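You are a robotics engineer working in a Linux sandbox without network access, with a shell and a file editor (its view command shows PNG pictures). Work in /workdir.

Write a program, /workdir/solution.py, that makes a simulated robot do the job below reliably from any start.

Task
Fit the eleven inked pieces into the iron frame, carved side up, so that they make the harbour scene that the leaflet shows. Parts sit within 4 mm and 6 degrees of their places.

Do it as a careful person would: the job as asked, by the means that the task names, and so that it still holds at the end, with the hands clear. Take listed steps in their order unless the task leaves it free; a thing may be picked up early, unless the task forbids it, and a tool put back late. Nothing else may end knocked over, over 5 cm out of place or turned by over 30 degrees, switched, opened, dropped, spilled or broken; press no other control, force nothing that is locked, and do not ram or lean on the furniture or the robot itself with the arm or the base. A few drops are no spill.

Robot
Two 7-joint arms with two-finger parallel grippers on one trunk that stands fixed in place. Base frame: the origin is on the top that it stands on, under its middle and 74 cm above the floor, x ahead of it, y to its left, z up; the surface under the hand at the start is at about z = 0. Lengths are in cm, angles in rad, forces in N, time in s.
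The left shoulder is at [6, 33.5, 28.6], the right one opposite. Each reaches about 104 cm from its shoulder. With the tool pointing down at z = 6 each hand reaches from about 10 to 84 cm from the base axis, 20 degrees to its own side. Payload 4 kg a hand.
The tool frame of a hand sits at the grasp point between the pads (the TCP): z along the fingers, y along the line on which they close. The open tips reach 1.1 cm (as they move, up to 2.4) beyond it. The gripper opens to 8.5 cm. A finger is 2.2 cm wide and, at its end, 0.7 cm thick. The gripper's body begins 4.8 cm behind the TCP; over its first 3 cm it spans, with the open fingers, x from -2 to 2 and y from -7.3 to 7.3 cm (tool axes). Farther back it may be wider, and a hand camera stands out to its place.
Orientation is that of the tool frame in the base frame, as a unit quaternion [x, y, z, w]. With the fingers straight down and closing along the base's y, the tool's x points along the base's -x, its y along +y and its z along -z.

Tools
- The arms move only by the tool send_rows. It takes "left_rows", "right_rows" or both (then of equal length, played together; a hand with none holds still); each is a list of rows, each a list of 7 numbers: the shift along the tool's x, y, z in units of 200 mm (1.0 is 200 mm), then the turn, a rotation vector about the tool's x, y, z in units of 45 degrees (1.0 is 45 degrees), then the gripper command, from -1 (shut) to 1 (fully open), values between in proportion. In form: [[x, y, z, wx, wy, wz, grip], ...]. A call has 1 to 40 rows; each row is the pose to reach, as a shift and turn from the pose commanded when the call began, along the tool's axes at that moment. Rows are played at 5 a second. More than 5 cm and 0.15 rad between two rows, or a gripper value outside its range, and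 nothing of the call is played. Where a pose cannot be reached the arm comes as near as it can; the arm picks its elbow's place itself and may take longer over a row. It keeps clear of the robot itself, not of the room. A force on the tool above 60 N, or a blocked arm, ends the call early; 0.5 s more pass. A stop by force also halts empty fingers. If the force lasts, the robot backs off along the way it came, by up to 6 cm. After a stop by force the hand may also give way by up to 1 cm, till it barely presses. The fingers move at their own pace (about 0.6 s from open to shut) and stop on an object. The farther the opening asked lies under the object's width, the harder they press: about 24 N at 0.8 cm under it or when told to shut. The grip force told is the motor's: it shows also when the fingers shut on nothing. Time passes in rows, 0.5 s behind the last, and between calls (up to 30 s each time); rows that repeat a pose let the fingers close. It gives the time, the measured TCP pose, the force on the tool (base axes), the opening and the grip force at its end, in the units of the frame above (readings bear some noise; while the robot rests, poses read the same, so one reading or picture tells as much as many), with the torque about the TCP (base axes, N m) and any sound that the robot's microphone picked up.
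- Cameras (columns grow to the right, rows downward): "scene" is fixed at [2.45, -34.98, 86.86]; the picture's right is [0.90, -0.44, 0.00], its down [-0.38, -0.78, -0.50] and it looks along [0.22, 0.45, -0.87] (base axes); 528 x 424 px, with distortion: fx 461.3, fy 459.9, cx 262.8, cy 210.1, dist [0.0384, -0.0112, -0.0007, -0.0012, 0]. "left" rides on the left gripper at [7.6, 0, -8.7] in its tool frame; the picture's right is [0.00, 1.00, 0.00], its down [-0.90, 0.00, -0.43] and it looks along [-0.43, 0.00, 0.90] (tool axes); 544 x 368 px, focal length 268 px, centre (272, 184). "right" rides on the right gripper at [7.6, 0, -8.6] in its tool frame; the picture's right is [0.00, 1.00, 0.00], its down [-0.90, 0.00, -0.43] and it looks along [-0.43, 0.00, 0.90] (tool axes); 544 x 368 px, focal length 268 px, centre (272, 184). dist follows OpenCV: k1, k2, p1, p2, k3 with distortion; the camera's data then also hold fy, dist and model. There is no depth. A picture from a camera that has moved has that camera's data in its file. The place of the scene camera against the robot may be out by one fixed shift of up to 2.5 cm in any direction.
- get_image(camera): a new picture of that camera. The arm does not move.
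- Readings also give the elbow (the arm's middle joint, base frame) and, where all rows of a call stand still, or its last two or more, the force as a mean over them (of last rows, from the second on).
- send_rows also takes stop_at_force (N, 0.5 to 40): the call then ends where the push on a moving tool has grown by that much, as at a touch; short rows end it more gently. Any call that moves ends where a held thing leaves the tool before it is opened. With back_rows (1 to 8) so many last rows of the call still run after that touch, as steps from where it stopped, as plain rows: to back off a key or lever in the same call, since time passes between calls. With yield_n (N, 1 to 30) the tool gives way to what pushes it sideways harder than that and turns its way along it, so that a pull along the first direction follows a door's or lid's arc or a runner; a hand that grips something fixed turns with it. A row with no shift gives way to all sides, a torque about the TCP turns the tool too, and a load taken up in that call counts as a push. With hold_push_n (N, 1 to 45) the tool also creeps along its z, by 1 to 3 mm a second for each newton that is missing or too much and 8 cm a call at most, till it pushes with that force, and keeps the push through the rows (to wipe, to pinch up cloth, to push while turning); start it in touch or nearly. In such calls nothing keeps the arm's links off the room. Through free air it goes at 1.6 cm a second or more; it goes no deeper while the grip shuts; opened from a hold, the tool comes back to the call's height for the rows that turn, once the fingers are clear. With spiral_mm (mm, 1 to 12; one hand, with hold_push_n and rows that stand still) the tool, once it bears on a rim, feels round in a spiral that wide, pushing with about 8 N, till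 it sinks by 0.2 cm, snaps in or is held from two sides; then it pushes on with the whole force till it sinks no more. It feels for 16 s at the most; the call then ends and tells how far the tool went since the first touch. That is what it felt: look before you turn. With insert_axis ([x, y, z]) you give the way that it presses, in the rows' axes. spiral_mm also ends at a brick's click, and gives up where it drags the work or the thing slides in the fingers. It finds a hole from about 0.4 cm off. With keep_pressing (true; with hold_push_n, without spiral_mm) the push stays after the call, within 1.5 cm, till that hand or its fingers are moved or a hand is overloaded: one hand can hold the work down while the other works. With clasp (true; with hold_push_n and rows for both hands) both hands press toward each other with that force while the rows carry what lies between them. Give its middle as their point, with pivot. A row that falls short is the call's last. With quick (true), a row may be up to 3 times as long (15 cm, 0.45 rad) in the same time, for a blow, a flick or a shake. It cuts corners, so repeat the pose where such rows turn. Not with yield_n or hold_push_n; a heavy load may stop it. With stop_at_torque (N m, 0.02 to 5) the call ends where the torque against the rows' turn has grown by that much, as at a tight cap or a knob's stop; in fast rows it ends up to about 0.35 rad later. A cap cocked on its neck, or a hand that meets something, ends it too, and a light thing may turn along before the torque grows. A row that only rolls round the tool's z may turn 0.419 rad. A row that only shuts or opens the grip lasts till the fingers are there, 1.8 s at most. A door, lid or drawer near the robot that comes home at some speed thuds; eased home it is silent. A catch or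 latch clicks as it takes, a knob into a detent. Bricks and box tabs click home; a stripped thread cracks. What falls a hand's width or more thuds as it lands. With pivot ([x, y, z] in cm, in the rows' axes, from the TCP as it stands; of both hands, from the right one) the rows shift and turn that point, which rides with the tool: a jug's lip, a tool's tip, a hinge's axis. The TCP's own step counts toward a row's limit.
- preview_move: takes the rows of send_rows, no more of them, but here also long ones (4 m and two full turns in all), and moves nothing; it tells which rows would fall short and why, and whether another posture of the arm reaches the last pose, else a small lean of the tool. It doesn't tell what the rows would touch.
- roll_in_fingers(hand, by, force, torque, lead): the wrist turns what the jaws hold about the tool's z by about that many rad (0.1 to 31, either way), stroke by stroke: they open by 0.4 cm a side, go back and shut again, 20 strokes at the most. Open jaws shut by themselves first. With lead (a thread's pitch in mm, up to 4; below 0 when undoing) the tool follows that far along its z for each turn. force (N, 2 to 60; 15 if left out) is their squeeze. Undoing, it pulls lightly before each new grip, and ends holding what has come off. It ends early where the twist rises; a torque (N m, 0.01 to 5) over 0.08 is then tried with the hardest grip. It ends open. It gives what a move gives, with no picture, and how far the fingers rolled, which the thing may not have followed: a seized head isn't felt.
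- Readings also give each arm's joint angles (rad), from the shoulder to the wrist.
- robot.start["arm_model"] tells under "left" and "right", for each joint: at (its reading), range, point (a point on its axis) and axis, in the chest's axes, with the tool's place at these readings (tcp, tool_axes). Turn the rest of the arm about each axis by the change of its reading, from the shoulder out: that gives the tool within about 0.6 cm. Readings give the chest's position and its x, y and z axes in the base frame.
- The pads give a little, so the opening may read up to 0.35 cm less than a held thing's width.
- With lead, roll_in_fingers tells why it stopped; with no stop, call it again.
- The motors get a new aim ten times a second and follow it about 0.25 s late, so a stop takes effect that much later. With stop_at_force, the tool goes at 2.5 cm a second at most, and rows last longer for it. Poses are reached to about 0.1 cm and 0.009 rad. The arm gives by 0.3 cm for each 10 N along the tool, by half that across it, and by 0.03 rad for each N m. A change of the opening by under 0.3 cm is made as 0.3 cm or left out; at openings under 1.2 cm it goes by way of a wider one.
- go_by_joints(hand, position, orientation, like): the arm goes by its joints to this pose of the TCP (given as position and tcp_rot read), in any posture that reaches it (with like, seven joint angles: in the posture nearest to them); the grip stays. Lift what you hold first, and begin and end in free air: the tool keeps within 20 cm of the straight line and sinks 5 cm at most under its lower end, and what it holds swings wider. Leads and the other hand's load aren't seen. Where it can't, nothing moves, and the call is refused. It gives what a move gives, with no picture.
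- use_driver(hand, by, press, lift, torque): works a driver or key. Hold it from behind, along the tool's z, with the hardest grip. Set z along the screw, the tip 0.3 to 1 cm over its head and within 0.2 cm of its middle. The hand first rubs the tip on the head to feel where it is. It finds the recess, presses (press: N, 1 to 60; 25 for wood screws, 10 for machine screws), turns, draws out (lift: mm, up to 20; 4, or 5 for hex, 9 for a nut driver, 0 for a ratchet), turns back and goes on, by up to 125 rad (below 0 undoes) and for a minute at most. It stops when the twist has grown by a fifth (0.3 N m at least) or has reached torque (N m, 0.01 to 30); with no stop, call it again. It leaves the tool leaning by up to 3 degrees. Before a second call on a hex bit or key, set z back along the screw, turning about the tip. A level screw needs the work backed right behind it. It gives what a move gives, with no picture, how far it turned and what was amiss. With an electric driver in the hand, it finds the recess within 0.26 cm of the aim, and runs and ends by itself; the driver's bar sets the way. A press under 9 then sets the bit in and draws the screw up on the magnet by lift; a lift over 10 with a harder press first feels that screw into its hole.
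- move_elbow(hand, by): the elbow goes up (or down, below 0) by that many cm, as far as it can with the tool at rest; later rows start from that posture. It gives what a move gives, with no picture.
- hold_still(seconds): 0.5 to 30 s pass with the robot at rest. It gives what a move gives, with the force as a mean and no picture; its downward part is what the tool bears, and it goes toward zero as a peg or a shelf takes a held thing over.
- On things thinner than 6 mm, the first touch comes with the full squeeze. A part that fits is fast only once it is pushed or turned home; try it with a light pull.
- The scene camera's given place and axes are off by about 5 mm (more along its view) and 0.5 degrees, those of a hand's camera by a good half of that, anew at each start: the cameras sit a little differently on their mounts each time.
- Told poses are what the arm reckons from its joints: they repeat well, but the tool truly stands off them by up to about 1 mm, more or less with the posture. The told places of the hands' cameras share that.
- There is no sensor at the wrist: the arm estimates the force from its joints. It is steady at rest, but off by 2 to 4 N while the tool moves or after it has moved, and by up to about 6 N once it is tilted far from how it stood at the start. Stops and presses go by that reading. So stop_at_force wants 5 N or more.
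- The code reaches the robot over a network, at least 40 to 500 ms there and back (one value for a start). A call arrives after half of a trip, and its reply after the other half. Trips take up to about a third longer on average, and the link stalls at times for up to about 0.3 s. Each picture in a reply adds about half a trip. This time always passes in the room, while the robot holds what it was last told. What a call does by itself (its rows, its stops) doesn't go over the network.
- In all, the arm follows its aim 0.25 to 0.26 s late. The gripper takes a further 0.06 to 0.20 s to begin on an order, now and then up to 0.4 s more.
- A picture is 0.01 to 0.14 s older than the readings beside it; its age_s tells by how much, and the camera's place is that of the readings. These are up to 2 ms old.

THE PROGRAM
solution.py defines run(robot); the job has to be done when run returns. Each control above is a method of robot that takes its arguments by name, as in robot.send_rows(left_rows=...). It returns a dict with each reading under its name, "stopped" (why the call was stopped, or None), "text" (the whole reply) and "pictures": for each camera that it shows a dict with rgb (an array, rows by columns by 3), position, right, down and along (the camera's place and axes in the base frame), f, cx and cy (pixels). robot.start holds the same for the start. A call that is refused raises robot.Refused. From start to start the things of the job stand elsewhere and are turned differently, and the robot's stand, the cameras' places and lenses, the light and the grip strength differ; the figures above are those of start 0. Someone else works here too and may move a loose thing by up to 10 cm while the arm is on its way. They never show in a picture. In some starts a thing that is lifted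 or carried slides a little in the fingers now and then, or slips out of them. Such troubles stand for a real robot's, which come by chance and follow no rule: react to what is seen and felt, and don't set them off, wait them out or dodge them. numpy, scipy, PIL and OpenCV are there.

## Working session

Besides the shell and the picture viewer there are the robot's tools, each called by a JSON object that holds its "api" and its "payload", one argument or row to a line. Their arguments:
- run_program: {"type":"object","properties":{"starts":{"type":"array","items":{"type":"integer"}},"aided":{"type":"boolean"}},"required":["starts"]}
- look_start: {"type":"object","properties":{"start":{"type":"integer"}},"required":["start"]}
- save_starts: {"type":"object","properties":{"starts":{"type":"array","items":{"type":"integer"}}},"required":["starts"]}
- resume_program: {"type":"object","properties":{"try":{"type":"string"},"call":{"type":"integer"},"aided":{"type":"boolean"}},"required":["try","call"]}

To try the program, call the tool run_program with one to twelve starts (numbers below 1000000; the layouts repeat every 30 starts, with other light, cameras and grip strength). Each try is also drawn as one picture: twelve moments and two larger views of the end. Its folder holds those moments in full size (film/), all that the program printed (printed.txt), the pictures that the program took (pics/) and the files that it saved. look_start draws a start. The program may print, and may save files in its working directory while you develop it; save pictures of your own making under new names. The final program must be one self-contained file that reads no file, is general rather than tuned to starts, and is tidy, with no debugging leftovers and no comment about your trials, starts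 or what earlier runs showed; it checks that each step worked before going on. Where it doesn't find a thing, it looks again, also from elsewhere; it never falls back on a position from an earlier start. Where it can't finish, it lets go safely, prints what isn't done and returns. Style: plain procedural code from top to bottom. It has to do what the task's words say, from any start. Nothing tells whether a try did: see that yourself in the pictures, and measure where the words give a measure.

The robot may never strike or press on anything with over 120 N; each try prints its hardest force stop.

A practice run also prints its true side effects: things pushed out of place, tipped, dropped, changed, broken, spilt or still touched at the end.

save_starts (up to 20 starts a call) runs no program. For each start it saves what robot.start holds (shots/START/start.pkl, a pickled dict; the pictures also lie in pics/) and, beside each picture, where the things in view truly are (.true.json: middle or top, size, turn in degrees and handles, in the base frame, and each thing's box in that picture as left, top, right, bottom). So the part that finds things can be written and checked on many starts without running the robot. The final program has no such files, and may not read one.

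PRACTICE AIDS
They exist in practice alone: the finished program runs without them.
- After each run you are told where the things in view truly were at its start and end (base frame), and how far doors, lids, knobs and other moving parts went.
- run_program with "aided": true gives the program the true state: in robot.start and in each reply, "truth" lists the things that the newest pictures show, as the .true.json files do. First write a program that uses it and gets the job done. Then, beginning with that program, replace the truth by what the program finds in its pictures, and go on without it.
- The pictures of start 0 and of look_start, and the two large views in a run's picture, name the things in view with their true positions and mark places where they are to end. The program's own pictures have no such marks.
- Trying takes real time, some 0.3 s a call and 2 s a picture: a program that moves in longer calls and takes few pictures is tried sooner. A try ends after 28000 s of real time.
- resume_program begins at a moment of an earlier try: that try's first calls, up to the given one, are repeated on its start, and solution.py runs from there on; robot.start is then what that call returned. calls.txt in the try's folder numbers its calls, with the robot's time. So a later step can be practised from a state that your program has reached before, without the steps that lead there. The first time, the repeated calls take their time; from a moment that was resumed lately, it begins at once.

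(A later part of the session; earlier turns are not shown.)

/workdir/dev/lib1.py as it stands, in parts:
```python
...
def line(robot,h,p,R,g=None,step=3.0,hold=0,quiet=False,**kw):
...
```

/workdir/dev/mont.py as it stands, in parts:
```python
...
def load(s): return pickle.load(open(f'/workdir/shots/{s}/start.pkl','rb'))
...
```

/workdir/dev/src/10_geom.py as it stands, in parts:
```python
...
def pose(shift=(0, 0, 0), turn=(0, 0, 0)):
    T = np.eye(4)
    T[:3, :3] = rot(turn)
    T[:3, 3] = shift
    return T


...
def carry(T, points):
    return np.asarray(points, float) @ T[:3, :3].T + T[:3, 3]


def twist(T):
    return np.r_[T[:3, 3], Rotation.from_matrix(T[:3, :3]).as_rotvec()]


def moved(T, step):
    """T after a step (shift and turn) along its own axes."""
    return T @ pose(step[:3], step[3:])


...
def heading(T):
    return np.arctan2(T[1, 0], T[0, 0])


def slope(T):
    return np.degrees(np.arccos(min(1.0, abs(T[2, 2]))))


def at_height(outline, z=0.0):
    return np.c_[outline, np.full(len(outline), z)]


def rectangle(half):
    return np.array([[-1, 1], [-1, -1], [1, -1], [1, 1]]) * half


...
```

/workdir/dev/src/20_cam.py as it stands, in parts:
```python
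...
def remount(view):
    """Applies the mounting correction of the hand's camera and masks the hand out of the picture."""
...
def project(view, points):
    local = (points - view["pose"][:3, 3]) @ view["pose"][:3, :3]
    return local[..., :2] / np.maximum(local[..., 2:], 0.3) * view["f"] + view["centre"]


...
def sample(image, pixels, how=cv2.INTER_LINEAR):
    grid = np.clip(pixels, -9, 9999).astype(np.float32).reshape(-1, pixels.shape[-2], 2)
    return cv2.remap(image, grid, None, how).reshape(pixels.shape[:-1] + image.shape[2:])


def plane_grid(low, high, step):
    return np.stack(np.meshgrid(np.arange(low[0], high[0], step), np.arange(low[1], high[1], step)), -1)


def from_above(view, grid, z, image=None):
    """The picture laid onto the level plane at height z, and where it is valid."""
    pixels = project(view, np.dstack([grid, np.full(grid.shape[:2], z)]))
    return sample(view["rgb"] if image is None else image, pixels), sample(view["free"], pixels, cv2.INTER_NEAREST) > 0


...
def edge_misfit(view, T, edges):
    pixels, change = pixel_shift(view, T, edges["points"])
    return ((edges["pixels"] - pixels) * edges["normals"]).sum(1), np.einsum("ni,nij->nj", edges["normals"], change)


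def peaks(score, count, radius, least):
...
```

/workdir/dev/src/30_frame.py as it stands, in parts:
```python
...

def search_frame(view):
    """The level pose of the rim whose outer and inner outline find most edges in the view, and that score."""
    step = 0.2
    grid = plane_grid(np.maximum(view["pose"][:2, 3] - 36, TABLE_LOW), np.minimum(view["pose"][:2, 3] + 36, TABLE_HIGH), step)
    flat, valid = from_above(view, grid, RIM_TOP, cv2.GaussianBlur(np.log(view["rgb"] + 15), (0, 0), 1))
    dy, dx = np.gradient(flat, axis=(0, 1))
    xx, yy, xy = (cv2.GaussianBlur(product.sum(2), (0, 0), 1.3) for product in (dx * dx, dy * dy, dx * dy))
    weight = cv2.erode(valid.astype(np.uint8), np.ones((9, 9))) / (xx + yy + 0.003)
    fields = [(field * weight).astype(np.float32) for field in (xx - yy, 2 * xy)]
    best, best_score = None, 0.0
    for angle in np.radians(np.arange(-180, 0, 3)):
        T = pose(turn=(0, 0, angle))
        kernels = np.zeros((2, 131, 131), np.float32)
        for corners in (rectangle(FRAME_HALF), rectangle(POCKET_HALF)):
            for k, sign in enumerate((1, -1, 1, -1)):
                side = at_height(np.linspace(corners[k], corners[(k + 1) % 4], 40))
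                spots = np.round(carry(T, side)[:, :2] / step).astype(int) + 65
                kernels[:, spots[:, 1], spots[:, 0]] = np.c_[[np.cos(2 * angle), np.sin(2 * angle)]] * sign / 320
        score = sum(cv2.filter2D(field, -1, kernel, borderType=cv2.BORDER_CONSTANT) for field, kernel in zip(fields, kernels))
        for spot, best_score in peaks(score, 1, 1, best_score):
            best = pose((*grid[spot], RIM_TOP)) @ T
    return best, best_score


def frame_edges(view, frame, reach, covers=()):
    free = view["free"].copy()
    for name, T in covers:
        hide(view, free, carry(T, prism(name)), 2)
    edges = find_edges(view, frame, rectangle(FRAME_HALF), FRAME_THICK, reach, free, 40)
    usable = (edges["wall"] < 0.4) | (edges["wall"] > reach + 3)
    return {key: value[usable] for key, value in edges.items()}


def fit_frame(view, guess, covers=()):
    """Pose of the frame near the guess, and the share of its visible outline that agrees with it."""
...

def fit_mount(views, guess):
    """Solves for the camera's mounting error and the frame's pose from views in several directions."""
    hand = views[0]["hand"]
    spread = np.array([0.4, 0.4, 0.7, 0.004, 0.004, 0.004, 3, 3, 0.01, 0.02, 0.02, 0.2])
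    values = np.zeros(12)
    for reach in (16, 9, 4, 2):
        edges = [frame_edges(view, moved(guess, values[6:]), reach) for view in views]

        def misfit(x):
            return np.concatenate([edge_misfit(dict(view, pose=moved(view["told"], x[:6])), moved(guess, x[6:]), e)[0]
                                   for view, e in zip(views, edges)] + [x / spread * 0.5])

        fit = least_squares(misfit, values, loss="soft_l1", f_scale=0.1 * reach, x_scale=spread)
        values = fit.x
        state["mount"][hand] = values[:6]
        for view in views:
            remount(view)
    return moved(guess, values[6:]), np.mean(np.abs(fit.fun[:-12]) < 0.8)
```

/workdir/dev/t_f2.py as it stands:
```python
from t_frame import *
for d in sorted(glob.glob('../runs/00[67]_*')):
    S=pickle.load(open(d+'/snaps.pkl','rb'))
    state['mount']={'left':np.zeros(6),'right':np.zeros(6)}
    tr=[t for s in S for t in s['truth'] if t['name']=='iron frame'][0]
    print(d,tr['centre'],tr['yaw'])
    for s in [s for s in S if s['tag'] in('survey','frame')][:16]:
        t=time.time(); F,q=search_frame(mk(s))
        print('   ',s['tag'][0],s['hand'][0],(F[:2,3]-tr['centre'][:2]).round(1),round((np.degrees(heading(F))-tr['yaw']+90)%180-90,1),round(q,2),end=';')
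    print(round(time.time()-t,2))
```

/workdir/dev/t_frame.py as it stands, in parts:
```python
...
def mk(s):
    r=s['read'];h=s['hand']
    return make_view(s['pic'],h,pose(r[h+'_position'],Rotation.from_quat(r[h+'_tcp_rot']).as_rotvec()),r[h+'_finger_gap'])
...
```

View /workdir/dev/a.png

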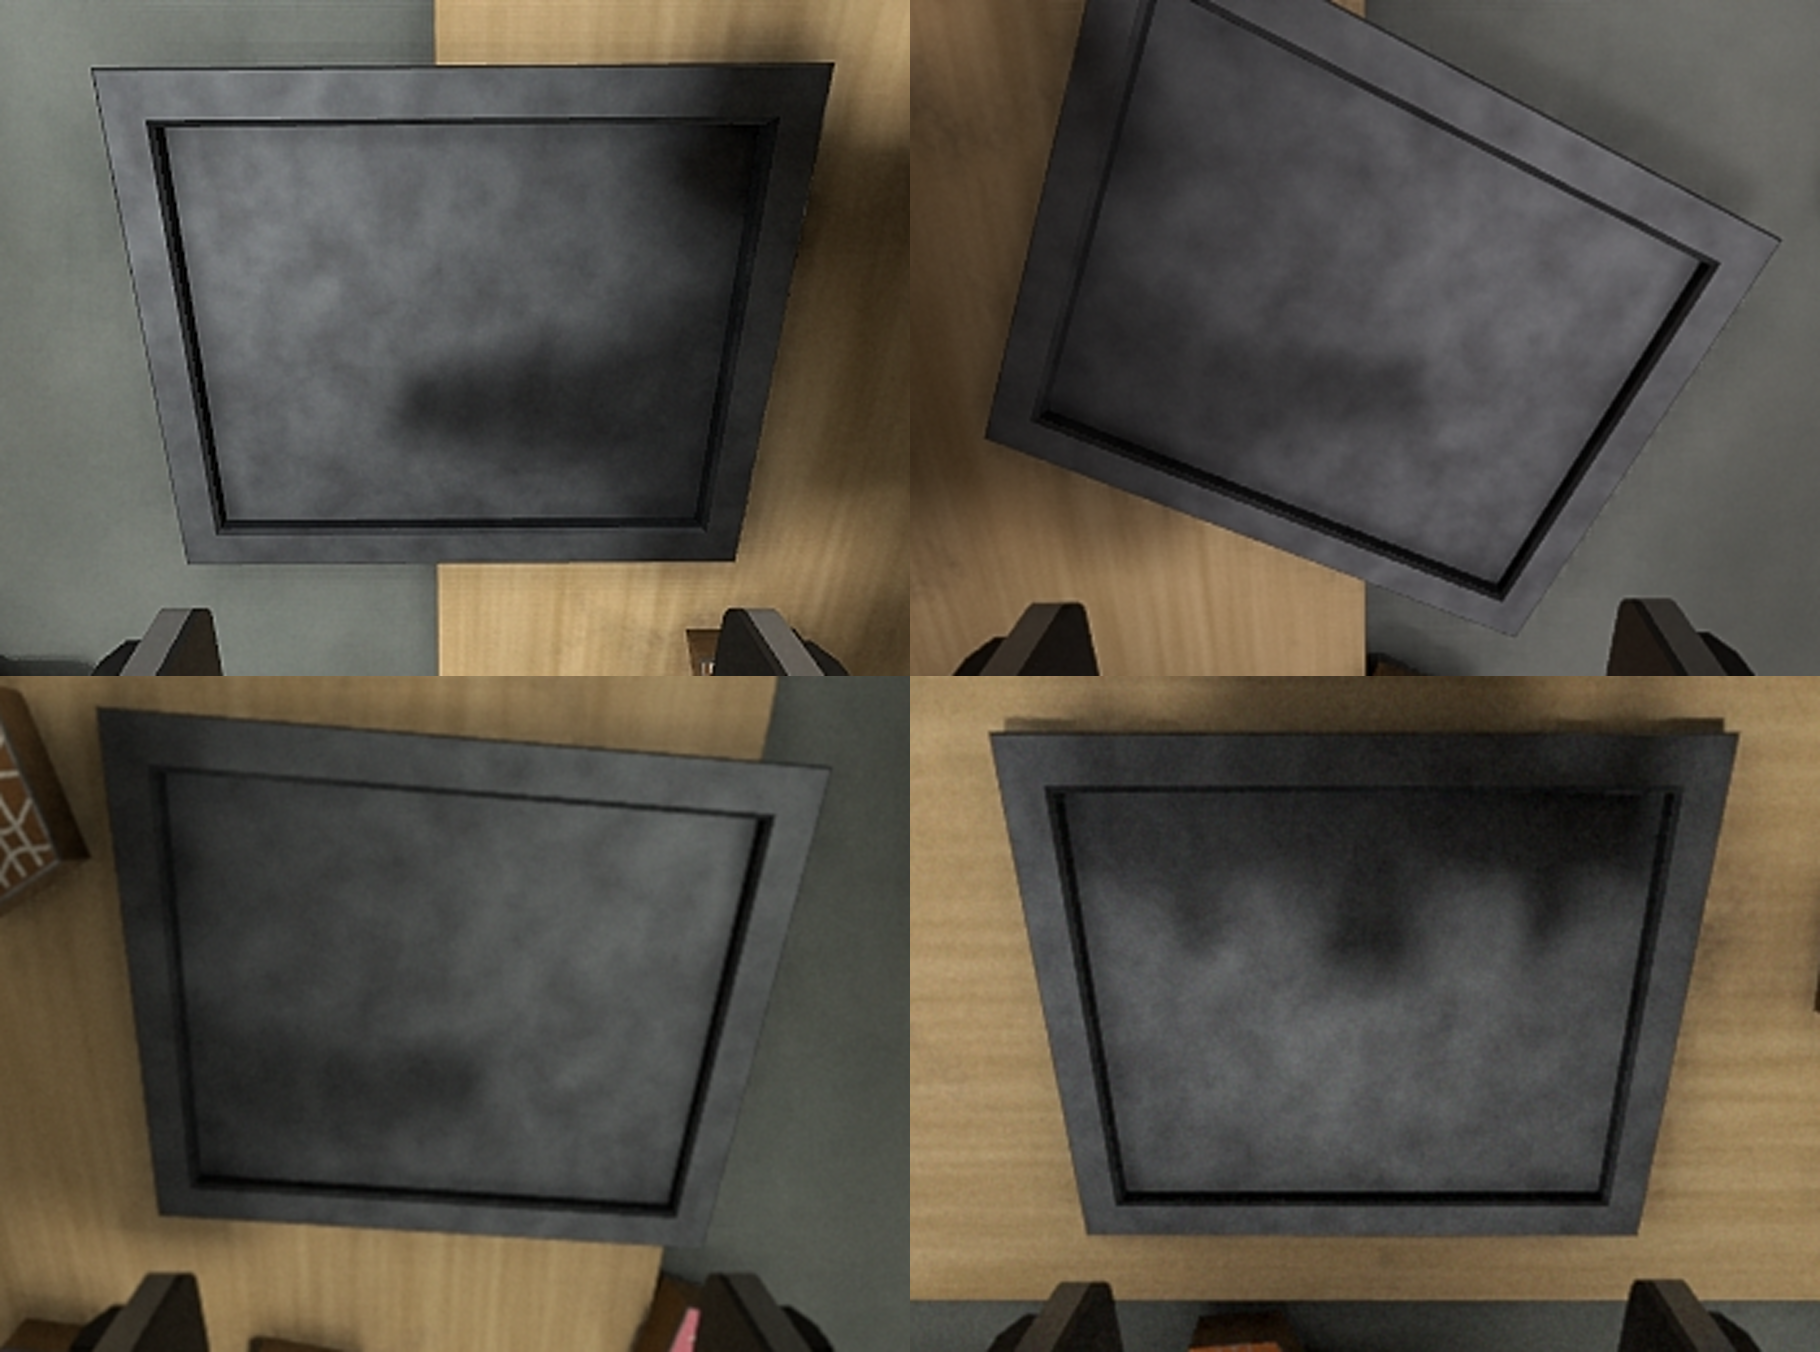

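```bash
cd /workdir/dev; python - <<'E'
s=open('src/30_frame.py').read()
a=s.index('def search_frame'); b=s.index('def frame_edges')
s=s[:a]+'''def search_frame(view):
    """The level pose of the rim that best fits the view's edges and the dark line of the pocket, and its score."""
    step, eye = 0.2, view["pose"][:2, 3]
    grid = plane_grid(np.maximum(eye - 36, TABLE_LOW), np.minimum(eye + 36, TABLE_HIGH), step)
    image = cv2.GaussianBlur(np.log(view["rgb"] + 15), (0, 0), 0.8)
    flat, valid = from_above(view, grid, RIM_TOP, image)
    valid = cv2.erode(valid.astype(np.uint8), np.ones((7, 7)))
    dy, dx = np.gradient(flat, axis=(0, 1))
    xx, yy, xy = (cv2.GaussianBlur(product.sum(2), (0, 0), 1.2) for product in (dx * dx, dy * dy, dx * dy))
    dark = from_above(view, grid, RIM_TOP - 0.3, cv2.morphologyEx(image[..., 1], cv2.MORPH_BLACKHAT, np.ones((9, 9))))[0]
    fields = [(xx - yy) / (xx + yy + 0.003), 2 * xy / (xx + yy + 0.003), cv2.GaussianBlur(dark / (dark + 0.15), (0, 0), 1)]
    fields = [(field * valid).astype(np.float32) for field in fields]
    best, best_score = None, 0.0
    for angle in np.radians(np.arange(-180, 0, 3)):
        T = pose(turn=(0, 0, angle))
        kernels = np.zeros((3, 131, 131), np.float32)
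        for corners, darkness in ((rectangle(FRAME_HALF), 0), (rectangle(POCKET_HALF), 2)):
            for k, sign in enumerate((1, -1, 1, -1)):
                side = at_height(np.linspace(corners[k], corners[(k + 1) % 4], 40))
                spots = np.round(carry(T, side)[:, :2] / step).astype(int) + 65
                kernels[:, spots[:, 1], spots[:, 0]] = np.c_[[sign * np.cos(2 * angle), sign * np.sin(2 * angle), 2 * darkness]] / 640
        score = sum(cv2.filter2D(field, -1, kernel, borderType=cv2.BORDER_CONSTANT) for field, kernel in zip(fields, kernels))
        for spot, best_score in peaks(score, 1, 1, best_score):
            best = pose((*grid[spot], RIM_TOP)) @ T
    return best, best_score


'''+s[b:]
open('src/30_frame.py','w').write(s)
E
python t_f2.py | sed 's/    / /g'
```

```text
../runs/006_start0 [35.0, 9.0, 1.6] -90.0
 f l [ 0.  -0.2] 0.0 0.76; f l [-0.4 -0.1] 0.0 0.57; f l [-1.  -0.3] 0.0 0.5; f l [ 0.2 -0.4] 0.0 0.68; f l [ 0.2 -0.3] 0.0 0.86; f l [ 0.4 -0.8] 0.0 0.56; f l [0.5 0. ] 0.0 0.76; f l [0.6 0.1] 0.0 0.61; f l [ 1.4 -0.1] 0.0 0.52; f l [0.2 0.5] 0.0 0.63; f l [0.  0.7] 0.0 0.76; f l [0.4 0.8] 0.0 0.55; f r [0. 0.] 0.0 0.72; f r [-0.2  0.2] 0.0 0.48; f r [-0.4 -0.3] 0.0 0.46; f r [ 0.  -0.1] 0.0 0.61;0.62
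../runs/007_start13 [25.0, -1.0, 1.6] -90.0
 s l [0.  0.1] 0.0 0.96; s l [0.  0.3] 0.0 0.38; s l [28.8 28. ] -90.0 0.34; s l [30.6 49.9] 0.0 0.24; s r [  9.8 -45.8] -90.0 0.49; s r [ 31.6 -30.6] -3.0 0.4; s r [ 0.2 -0.2] 0.0 0.43; s r [ 0.  -0.1] 0.0 0.94; f r [ 0.2 -0.2] 0.0 0.86; f r [ 0.  -0.2] 0.0 0.96; f r [-0.2  0.1] 0.0 0.92; f r [-0.2 -0.2] 0.0 0.65; f l [0.  0.1] 0.0 0.95; f l [-0.2  0.1] 0.0 0.96; f l [-0.2 -0.2] 0.0 0.89; f l [-0.4  0.1] 0.0 0.65;0.63
../runs/007_start19 [30.0, 9.0, 1.6] -90.0
 s l [ 0.2 -0.2] 0.0 0.9; s l [ 0.2 -0. ] 0.0 0.67; s l [20.4 15. ] -90.0 0.33; s l [ 8.2 27.4] -90.0 0.29; s r [  7.8 -53.6] 0.0 0.43; s r [ 10.  -50.2] 87.0 0.44; s r [  8.4 -42.9] 0.0 0.33; s r [0.4 0.1] 0.0 0.56; f r [ 0.2 -0.2] 0.0 0.8; f r [ 0.2 -0.1] 0.0 0.99; f r [0.  0.2] 0.0 0.86; f r [ 0.2 -0.2] 0.0 0.65; f l [0.2 0.2] 0.0 0.79; f l [0. 0.] 0.0 0.97; f l [-0.2 -0.2] 0.0 0.82; f l [0.2 0.1] 0.0 0.66;0.61
../runs/007_start26 [23.7, 5.6, 1.6] -24.0
 s l [ 0.1 -0.3] 0.0 0.77; s l [ 0.1 -0.1] 0.0 0.59; s l [20.3 26.1] -75.0 0.35; s l [ 9.9 30.9] 24.0 0.28; s r [ 21.7 -42. ] 24.0 0.41; s r [ 19.1 -48.8] -66.0 0.42; s r [ 20.1 -14.1] 24.0 0.3; s r [-0.5  0. ] 0.0 0.71; f r [-0.3 -0. ] 0.0 0.82; f r [-0.1  0.1] 0.0 0.75; f r [0.1 0.1] 0.0 0.76; f r [-0.3  0.1] 0.0 0.72; f l [-0.1 -0.1] 0.0 0.79; f l [ 0.1 -0.1] 0.0 0.75; f l [0.1 0.2] 0.0 0.77; f l [ 0.3 -0.2] 0.0 0.74;0.63
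../runs/007_start3 [24.5, 15.7, 1.6] 1.0
 s l [ 0.1 -1.4] 2.0 0.65; s l [ 0.1 -0.1] -1.0 0.93; s l [ 0.1 -0.1] -1.0 0.42; s l [20.5 23.7] 89.0 0.32; s r [ 19.3 -61.7] 89.0 0.44; s r [ 18.7 -49.3] 89.0 0.56; s r [ 22.3 -51.6] -1.0 0.36; s r [ 30.7 -17.3] -1.0 0.4; f r [ 0.3 -0.2] -1.0 0.92; f r [-0.3 -0.4] -1.0 0.87; f r [-0.5  0.2] -1.0 0.92; f r [-0.3 -0.4] -1.0 0.94; f l [ 0.1 -0.1] -1.0 0.95; f l [0.1 0.3] -1.0 0.74; f l [-0.1  0.4] -1.0 0.94; f l [0.3 0.3] -1.0 0.92;0.63
../runs/007_start5 [29.6, 8.8, 1.6] -90.0
 s l [ 0.2 -0.5] 0.0 0.87; s l [ 0.  -0.5] 0.0 0.63; s l [26.6 15.9] -90.0 0.35; s l [ 8.  27.5] -90.0 0.3; s r [ 10.2 -51.6] -90.0 0.4; s r [ 10.4 -50.2] 87.0 0.43; s r [  8.8 -42.8] 0.0 0.34; s r [ 0.2 -0.2] 0.0 0.54; f r [ 0.  -0.2] 0.0 0.85; f r [ 0.  -0.1] 0.0 0.95; f r [0.  0.2] 0.0 0.89; f r [ 0. -0.] 0.0 0.62; f l [ 0.  -0.5] 0.0 0.68; f l [ 0.2 -0. ] 0.0 0.85; f l [-0.2  0.4] 0.0 0.65; f l [ 0.7 -0. ] 0.0 0.58;0.64
../runs/007_start7 [26.9, 6.0, 1.6] -4.0
 s l [-0.1  0.2] 1.0 0.88; s l [-0.1  0.2] 1.0 0.61; s l [11.9 23. ] -89.0 0.33; s l [ 9.5 27.4] 1.0 0.23; s r [ 10.7 -53.4] -86.0 0.41; s r [ 10.7 -51.8] -86.0 0.53; s r [ 24.7 -19.7] -80.0 0.37; s r [-0.3 -0. ] 1.0 0.68; f r [-0.3  0.2] 1.0 0.89; f r [-0.1  0.2] 1.0 0.72; f r [ 0.1 -0.2] 1.0 0.91; f r [0.2 0. ] 1.0 0.87; f l [-0.1 -0. ] 1.0 0.93; f l [-0.1  0. ] 1.0 0.73; f l [0.1 0.1] 1.0 0.9; f l [-0.  -0.1] 1.0 0.88;0.64
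```

```bash
cd /workdir/dev; python - <<'E'
s=open('src/30_frame.py').read()
a=s.index('def fit_mount')
s=s[:a]+'''def turned_like(frame, model):
    """The frame is the same both ways round: gives the way that agrees with the model."""
    return frame if frame[:3, 0] @ model[:3, 0] >= 0 else frame @ pose(turn=(0, 0, np.pi))


def fit_mount(views, sightings):
    """Solves for the camera's mounting error and the frame's pose from views in several directions."""
    spread = np.array([0.3, 0.3, 0.6, 0.004, 0.004, 0.004, 3, 3, 0.01, 0.01, 0.01, 0.2])
    guess, values = sightings[0], np.zeros(12)
    for reach in (8, 6, 3, 2):
        edges = [frame_edges(view, turned_like(T, guess), reach) for view, T in zip(views, sightings)]

        def misfit(x):
            return np.concatenate([edge_misfit(dict(view, pose=moved(view["told"], x[:6])), moved(guess, x[6:]), e)[0]
                                   for view, e in zip(views, edges)] + [x / spread])

        fit = least_squares(misfit, values, loss="soft_l1" if reach > 6 else "cauchy", f_scale=0.15 * reach, x_scale=spread)
        values = fit.x
        state["mount"][views[0]["hand"]] = values[:6]
        sightings = [moved(guess, values[6:])] * len(views)
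        for view in views:
            remount(view)
    return sightings[0], np.mean(np.abs(fit.fun[:-12]) < 0.6)
'''
open('src/30_frame.py','w').write(s)
E
cat > t_f3.py <<'E'
from t_frame import *
cal={}
for d in sorted(glob.glob('../runs/00[67]_*')):
    S=pickle.load(open(d+'/snaps.pkl','rb'))
    state['mount']={'left':np.zeros(6),'right':np.zeros(6)}
    tr=[t for s in S for t in s['truth'] if t['name']=='iron frame'][0]
    print(d,tr['centre'],tr['yaw'])
    for h in('right','left'):
        V=[mk(s) for s in S if s['tag']=='frame' and s['hand']==h]
        sg=[search_frame(v) for v in V]
        V=[v for v,x in zip(V,sg) if x[1]>.55]; sg=[x[0] for x in sg if x[1]>.55]
        F2,q=fit_mount(V,sg)
        print('  ',h,len(V),state['mount'][h][:3],np.degrees(state['mount'][h][3:]),F2[:3,3],np.degrees(heading(F2)).round(2),slope(F2).round(2),q.round(2))
        print('       ',end='')
        for v in V[:4]:
            F3,q=fit_frame(v,moved(F2,[.2,-.1,0,0,0,.01])); e=twist(inv(F2)@F3); print(e[:3].round(2),np.degrees(e[5]).round(1),q.round(2),end=';')
        print()
    cal[d]=dict(state['mount'])
pickle.dump(cal,open('cal1.pkl','wb'))
E
python t_f3.py
```

```text
../runs/006_start0 [35.0, 9.0, 1.6] -90.0
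   right 6 [-0.064 -0.107 -0.902] [-0.024 -0.24  -0.155] [35.048  8.994  2.152] -89.99 0.1 0.98
       [-0.    0.    0.01] -0.0 1.0;[0.02 0.01 0.  ] -0.0 1.0;[0.   0.01 0.01] 0.1 1.0;[ 0.01 -0.   -0.01] 0.0 0.87;
   left 9 [ 0.072  0.232 -0.407] [0.047 0.019 0.25 ] [35.07   9.018  1.95 ] -89.99 0.05 0.96
       [ 0.01  0.01 -0.01] -0.0 1.0;[ 0.   -0.    0.02] -0.0 1.0;[0.03 0.01 0.  ] 0.0 1.0;[-0.   -0.01  0.01] 0.1 1.0;
../runs/007_start13 [25.0, -1.0, 1.6] -90.0
   right 4 [-0.225 -0.159  0.294] [-0.067 -0.026  0.198] [24.995 -0.961  2.2  ] -90.16 0.11 0.99
       [0.01 0.   0.01] 0.1 1.0;[ 0.   -0.   -0.01] -0.0 0.95;[0.01 0.   0.  ] -0.0 1.0;[0.01 0.   0.01] 0.0 1.0;
   left 4 [ 0.1   -0.126 -0.28 ] [ 0.118  0.044 -0.199] [24.922 -1.029  2.2  ] -89.73 0.13 1.0
       [ 0.01 -0.    0.01] 0.0 0.99;[ 0.01  0.   -0.01] 0.0 0.99;[ 0.02  0.   -0.02] 0.0 1.0;[-0.   -0.02  0.01] 0.0 1.0;
../runs/007_start19 [30.0, 9.0, 1.6] -90.0
   right 4 [-0.117 -0.039 -0.158] [-0.245 -0.026 -0.348] [30.05   9.055  2.2  ] -90.01 0.05 0.98
       [0. 0. 0.] 0.0 1.0;[-0.   -0.01 -0.01] 0.0 0.89;[0.05 0.   0.  ] -0.0 1.0;[ 0.   -0.01  0.02] 0.0 1.0;
   left 4 [ 0.172  0.028 -0.264] [-0.207 -0.005 -0.202] [30.006  8.92   2.2  ] -90.01 0.16 1.0
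       [ 0.02  0.   -0.01] 0.0 1.0;[ 0.   -0.01  0.01] -0.0 0.99;[ 0.    0.   -0.02] 0.0 1.0;[0.   0.01 0.02] 0.1 1.0;
../runs/007_start26 [23.7, 5.6, 1.6] -24.0
   right 4 [ 0.045 -0.021  0.606] [0.085 0.203 0.162] [23.613  5.615  2.2  ] -23.97 0.3 0.84
       [-0.    0.   -0.01] 0.0 0.93;[ 0.   -0.01 -0.  ] 0.0 0.83;[ 0.04  0.09 -0.08] -0.1 0.78;[0. 0. 0.] 0.0 0.91;
   left 4 [-0.254 -0.104 -0.367] [-0.498  0.325  0.371] [23.745  5.654  2.2  ] -24.15 0.81 0.78
       [ 0.01 -0.    0.  ] -0.1 0.76;[ 0.14 -0.03  0.04] 0.4 0.62;[ 0.01 -0.   -0.03] 0.0 0.95;[0.39 0.   0.01] -0.0 0.7;
../runs/007_start3 [24.5, 15.7, 1.6] 1.0
   right 4 [-0.334 -0.273  0.106] [ 0.037 -0.06   0.141] [24.499 15.724  2.2  ] -179.77 0.25 0.86
       [ 0.01 -0.    0.01] 0.0 0.82;[ 0.01  0.   -0.01] -0.0 0.92;[ 0.   -0.    0.01] 0.0 0.76;[-0.    0.    0.01] 0.1 0.99;
   left 4 [0.126 0.188 0.261] [0.063 0.033 0.18 ] [24.569 15.833  2.2  ] -179.35 0.35 0.84
       [ 0.  0. -0.] -0.0 0.74;[0.04 0.   0.  ] 0.0 0.86;[ 0.   -0.01 -0.01] -0.0 0.86;[ 0.04 -0.    0.  ] 0.0 0.99;
../runs/007_start5 [29.6, 8.8, 1.6] -90.0
   right 4 [ 0.105 -0.18  -0.356] [-0.179 -0.203 -0.038] [29.649  8.761  2.2  ] -90.3 0.08 0.96
       [ 0.02 -0.    0.01] 0.0 1.0;[ 0.    0.01 -0.01] 0.0 0.87;[ 0.03 -0.    0.02] -0.0 0.98;[ 0.   -0.02 -0.01] 0.0 1.0;
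   left 4 [ 0.289  0.277 -0.611] [-0.167 -0.43   0.333] [29.5    8.675  2.2  ] -90.62 0.19 1.0
       [ 0.   -0.    0.01] 0.0 1.0;[ 0. -0.  0.] -0.0 0.99;[ 0.01 -0.   -0.02] 0.0 1.0;[ 0.01 -0.    0.  ] 0.1 1.0;
../runs/007_start7 [26.9, 6.0, 1.6] -4.0
   right 4 [0.021 0.256 0.375] [0.282 0.174 0.093] [26.875  5.986  2.2  ] -3.82 0.13 0.9
       [ 0.    0.   -0.01] 0.0 0.94;[ 1.1  -0.01  0.  ] 0.1 0.97;[ 0.01 -0.   -0.  ] 0.0 0.88;[0.02 0.   0.  ] -0.0 0.87;
   left 4 [-0.063  0.09  -0.151] [ 0.265  0.04  -0.19 ] [26.908  5.999  2.2  ] -3.73 0.3 0.86
       [ 0.01 -0.   -0.02] 0.0 0.96;[ 1.11 -0.   -0.  ] 0.1 0.97;[ 0.04 -0.   -0.06] -0.1 0.98;[ 1.04 -0.   -0.  ] 0.0 0.8;
```

```bash
cd /workdir/dev; cat > t_f4.py <<'E'
from t_frame import *
import matplotlib; matplotlib.use('Agg'); import matplotlib.pyplot as plt
cal=pickle.load(open('cal1.pkl','rb'))
fig,ax=plt.subplots(4,4,figsize=(18,11))
for r,d in enumerate(['../runs/007_start13','../runs/007_start3','../runs/007_start26','../runs/007_start7']):
    S=pickle.load(open(d+'/snaps.pkl','rb'))
    state['mount']={'left':np.zeros(6),'right':np.zeros(6)}
    V=[mk(s) for s in S if s['tag']=='frame' and s['hand']=='left']
    F,q=fit_mount(V,[search_frame(v)[0] for v in V])
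    o=np.arange(-2.4,.7,.02)
    for k,(n,hh,w) in enumerate((([1,0],9.85,5),([-1,0],9.85,5),([0,1],7.75,7),([0,-1],7.75,7))):
        n=np.array(n); t=n[::-1]
        P=(hh+o)[None,:,None]*n+np.linspace(-w,w,60)[:,None,None]*t
        for v in V:
            px=project(v,carry(F,np.dstack([P,P[...,0]*0]))); m=sample(v['free'],px,0).min(1)>0
            if m.sum()>10: ax[r,k].plot(o,np.median(sample(v['rgb'],px,cv2.INTER_CUBIC)[m][...,1],0))
        ax[r,k].grid(); ax[r,k].set_xticks(np.arange(-2.4,.7,.2),minor=True); ax[r,k].grid(which='minor')
plt.tight_layout(); plt.savefig('a.png',dpi=90)
E
python t_f4.py
```

```text
Traceback (most recent call last):
  File "/workdir/dev/t_f4.py", line 2, in <module>
    import matplotlib; matplotlib.use('Agg'); import matplotlib.pyplot as plt
    ^^^^^^^^^^^^^^^^^
ModuleNotFoundError: No module named 'matplotlib'
```

View /workdir/dev/a.png

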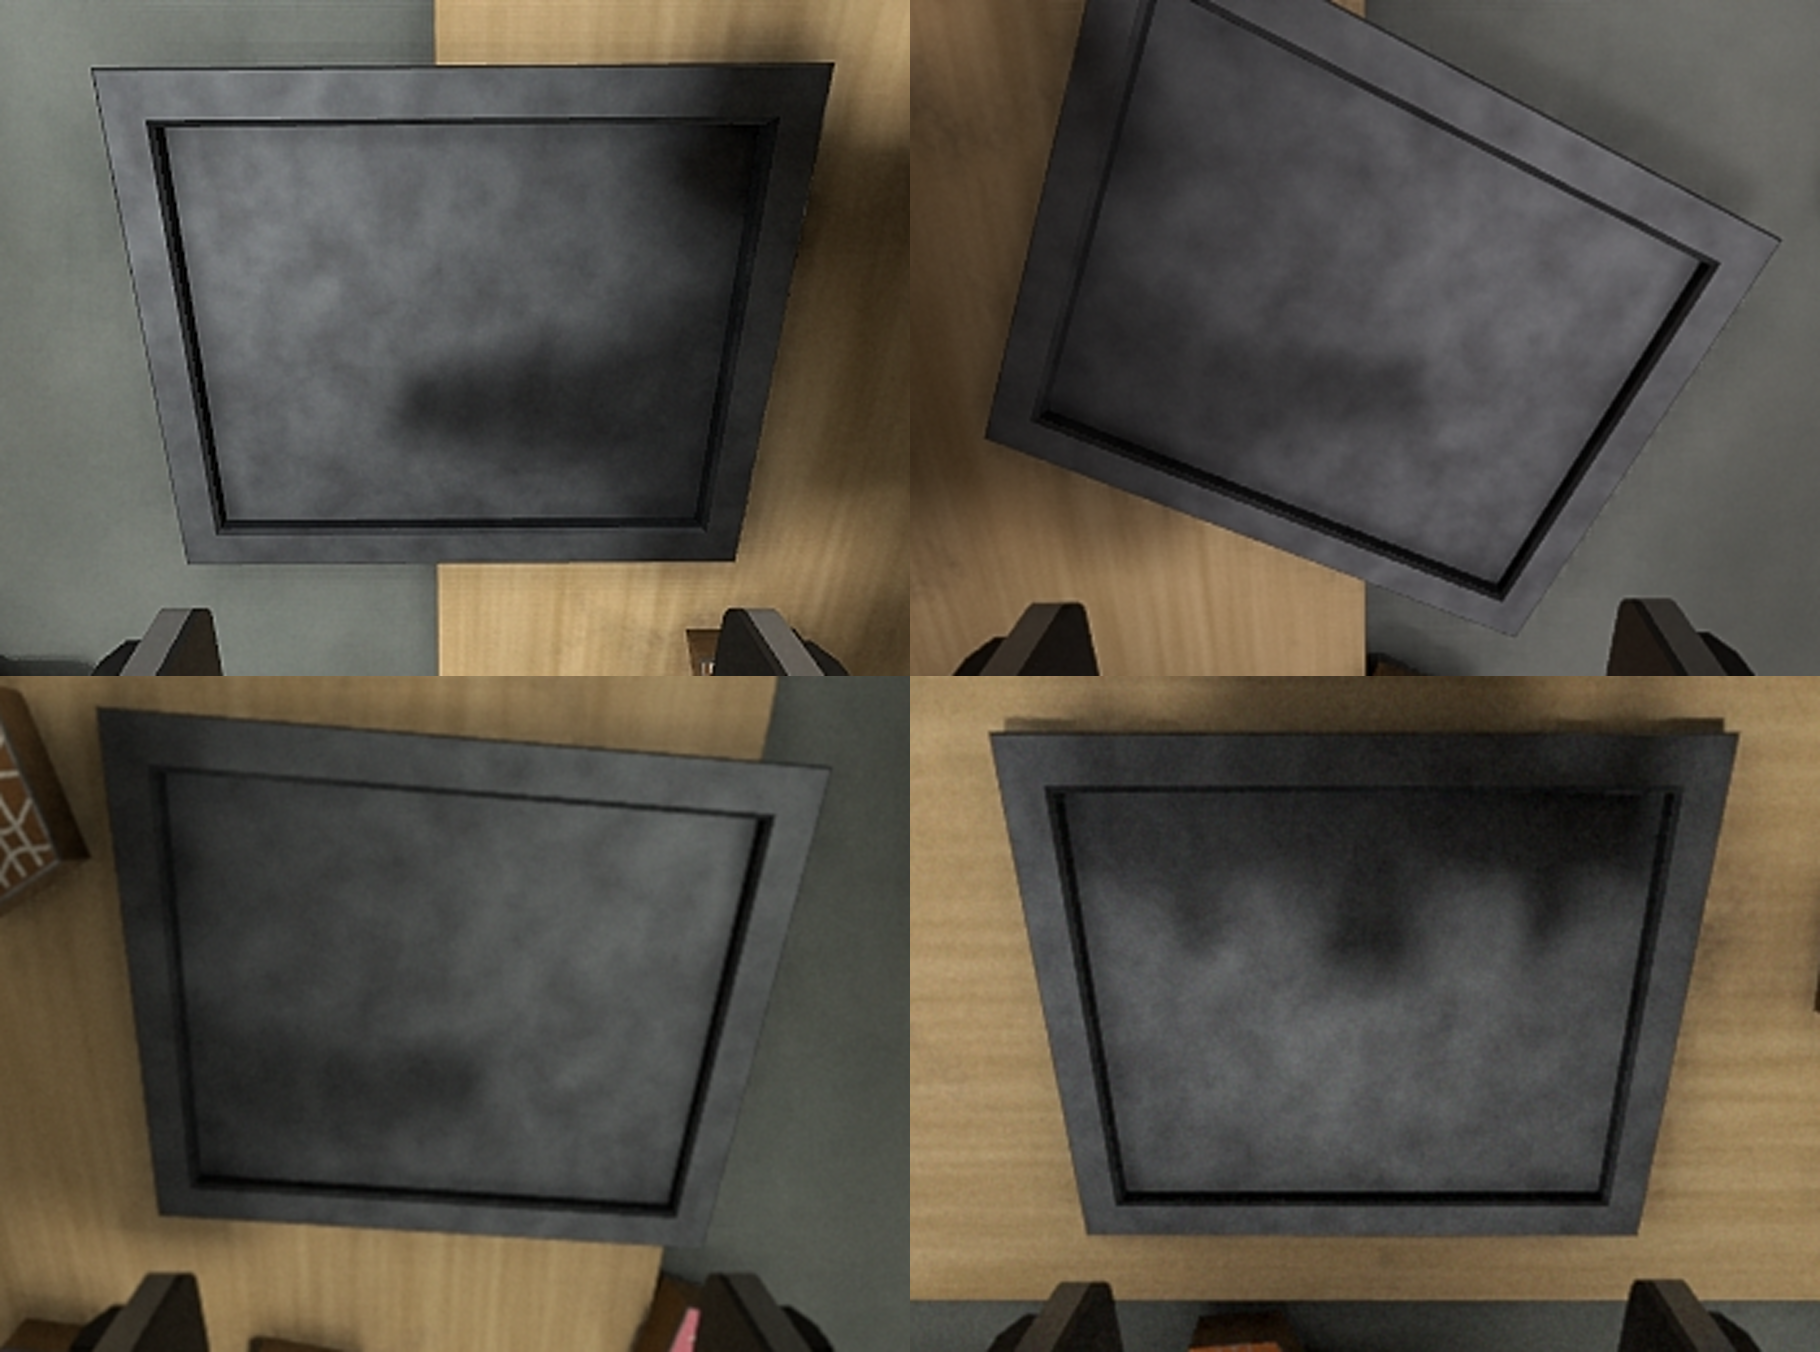

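```bash
cd /workdir/dev; cat > t_f4.py <<'E'
from t_frame import *
rows=[]
for r,d in enumerate(['../runs/007_start13','../runs/007_start3','../runs/007_start26','../runs/007_start7']):
    S=pickle.load(open(d+'/snaps.pkl','rb'))
    state['mount']={'left':np.zeros(6),'right':np.zeros(6)}
    V=[mk(s) for s in S if s['tag']=='frame' and s['hand']=='left']
    F,q=fit_mount(V,[search_frame(v)[0] for v in V])
    o=np.arange(-2.4,.6,.02); row=[]
    for k,(n,hh,w) in enumerate((([1,0],9.85,5),([-1,0],9.85,5),([0,1],7.75,7),([0,-1],7.75,7))):
        n=np.array(n); t=n[::-1]; im=np.full((200,360,3),255,np.uint8)
        for x in np.arange(-2.4,.6,.2): cv2.line(im,(int((x+2.4)*120+.5),0),(int((x+2.4)*120+.5),200),(120,120,120) if min(abs(x),abs(x+1.4))<.01 else (220,220,220))
        P=(hh+o)[None,:,None]*n+np.linspace(-w,w,60)[:,None,None]*t
        for v,c in zip(V,[(255,0,0),(0,160,0),(0,0,255),(0,0,0)]):
            px=project(v,carry(F,np.dstack([P,P[...,0]*0]))); m=sample(v['free'],px,0).min(1)>0
            if m.sum()>10: cv2.polylines(im,[np.c_[(o+2.4)*120,199-1.3*np.median(sample(v['rgb'],px,cv2.INTER_CUBIC)[m][...,1],0)].astype(np.int32)],False,c,1,cv2.LINE_AA)
        im[:,0]=0;im[0]=0; row.append(im)
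    rows.append(np.hstack(row))
cv2.imwrite('a.png',np.vstack(rows))
E
python t_f4.py
```

```text
(no output)
```

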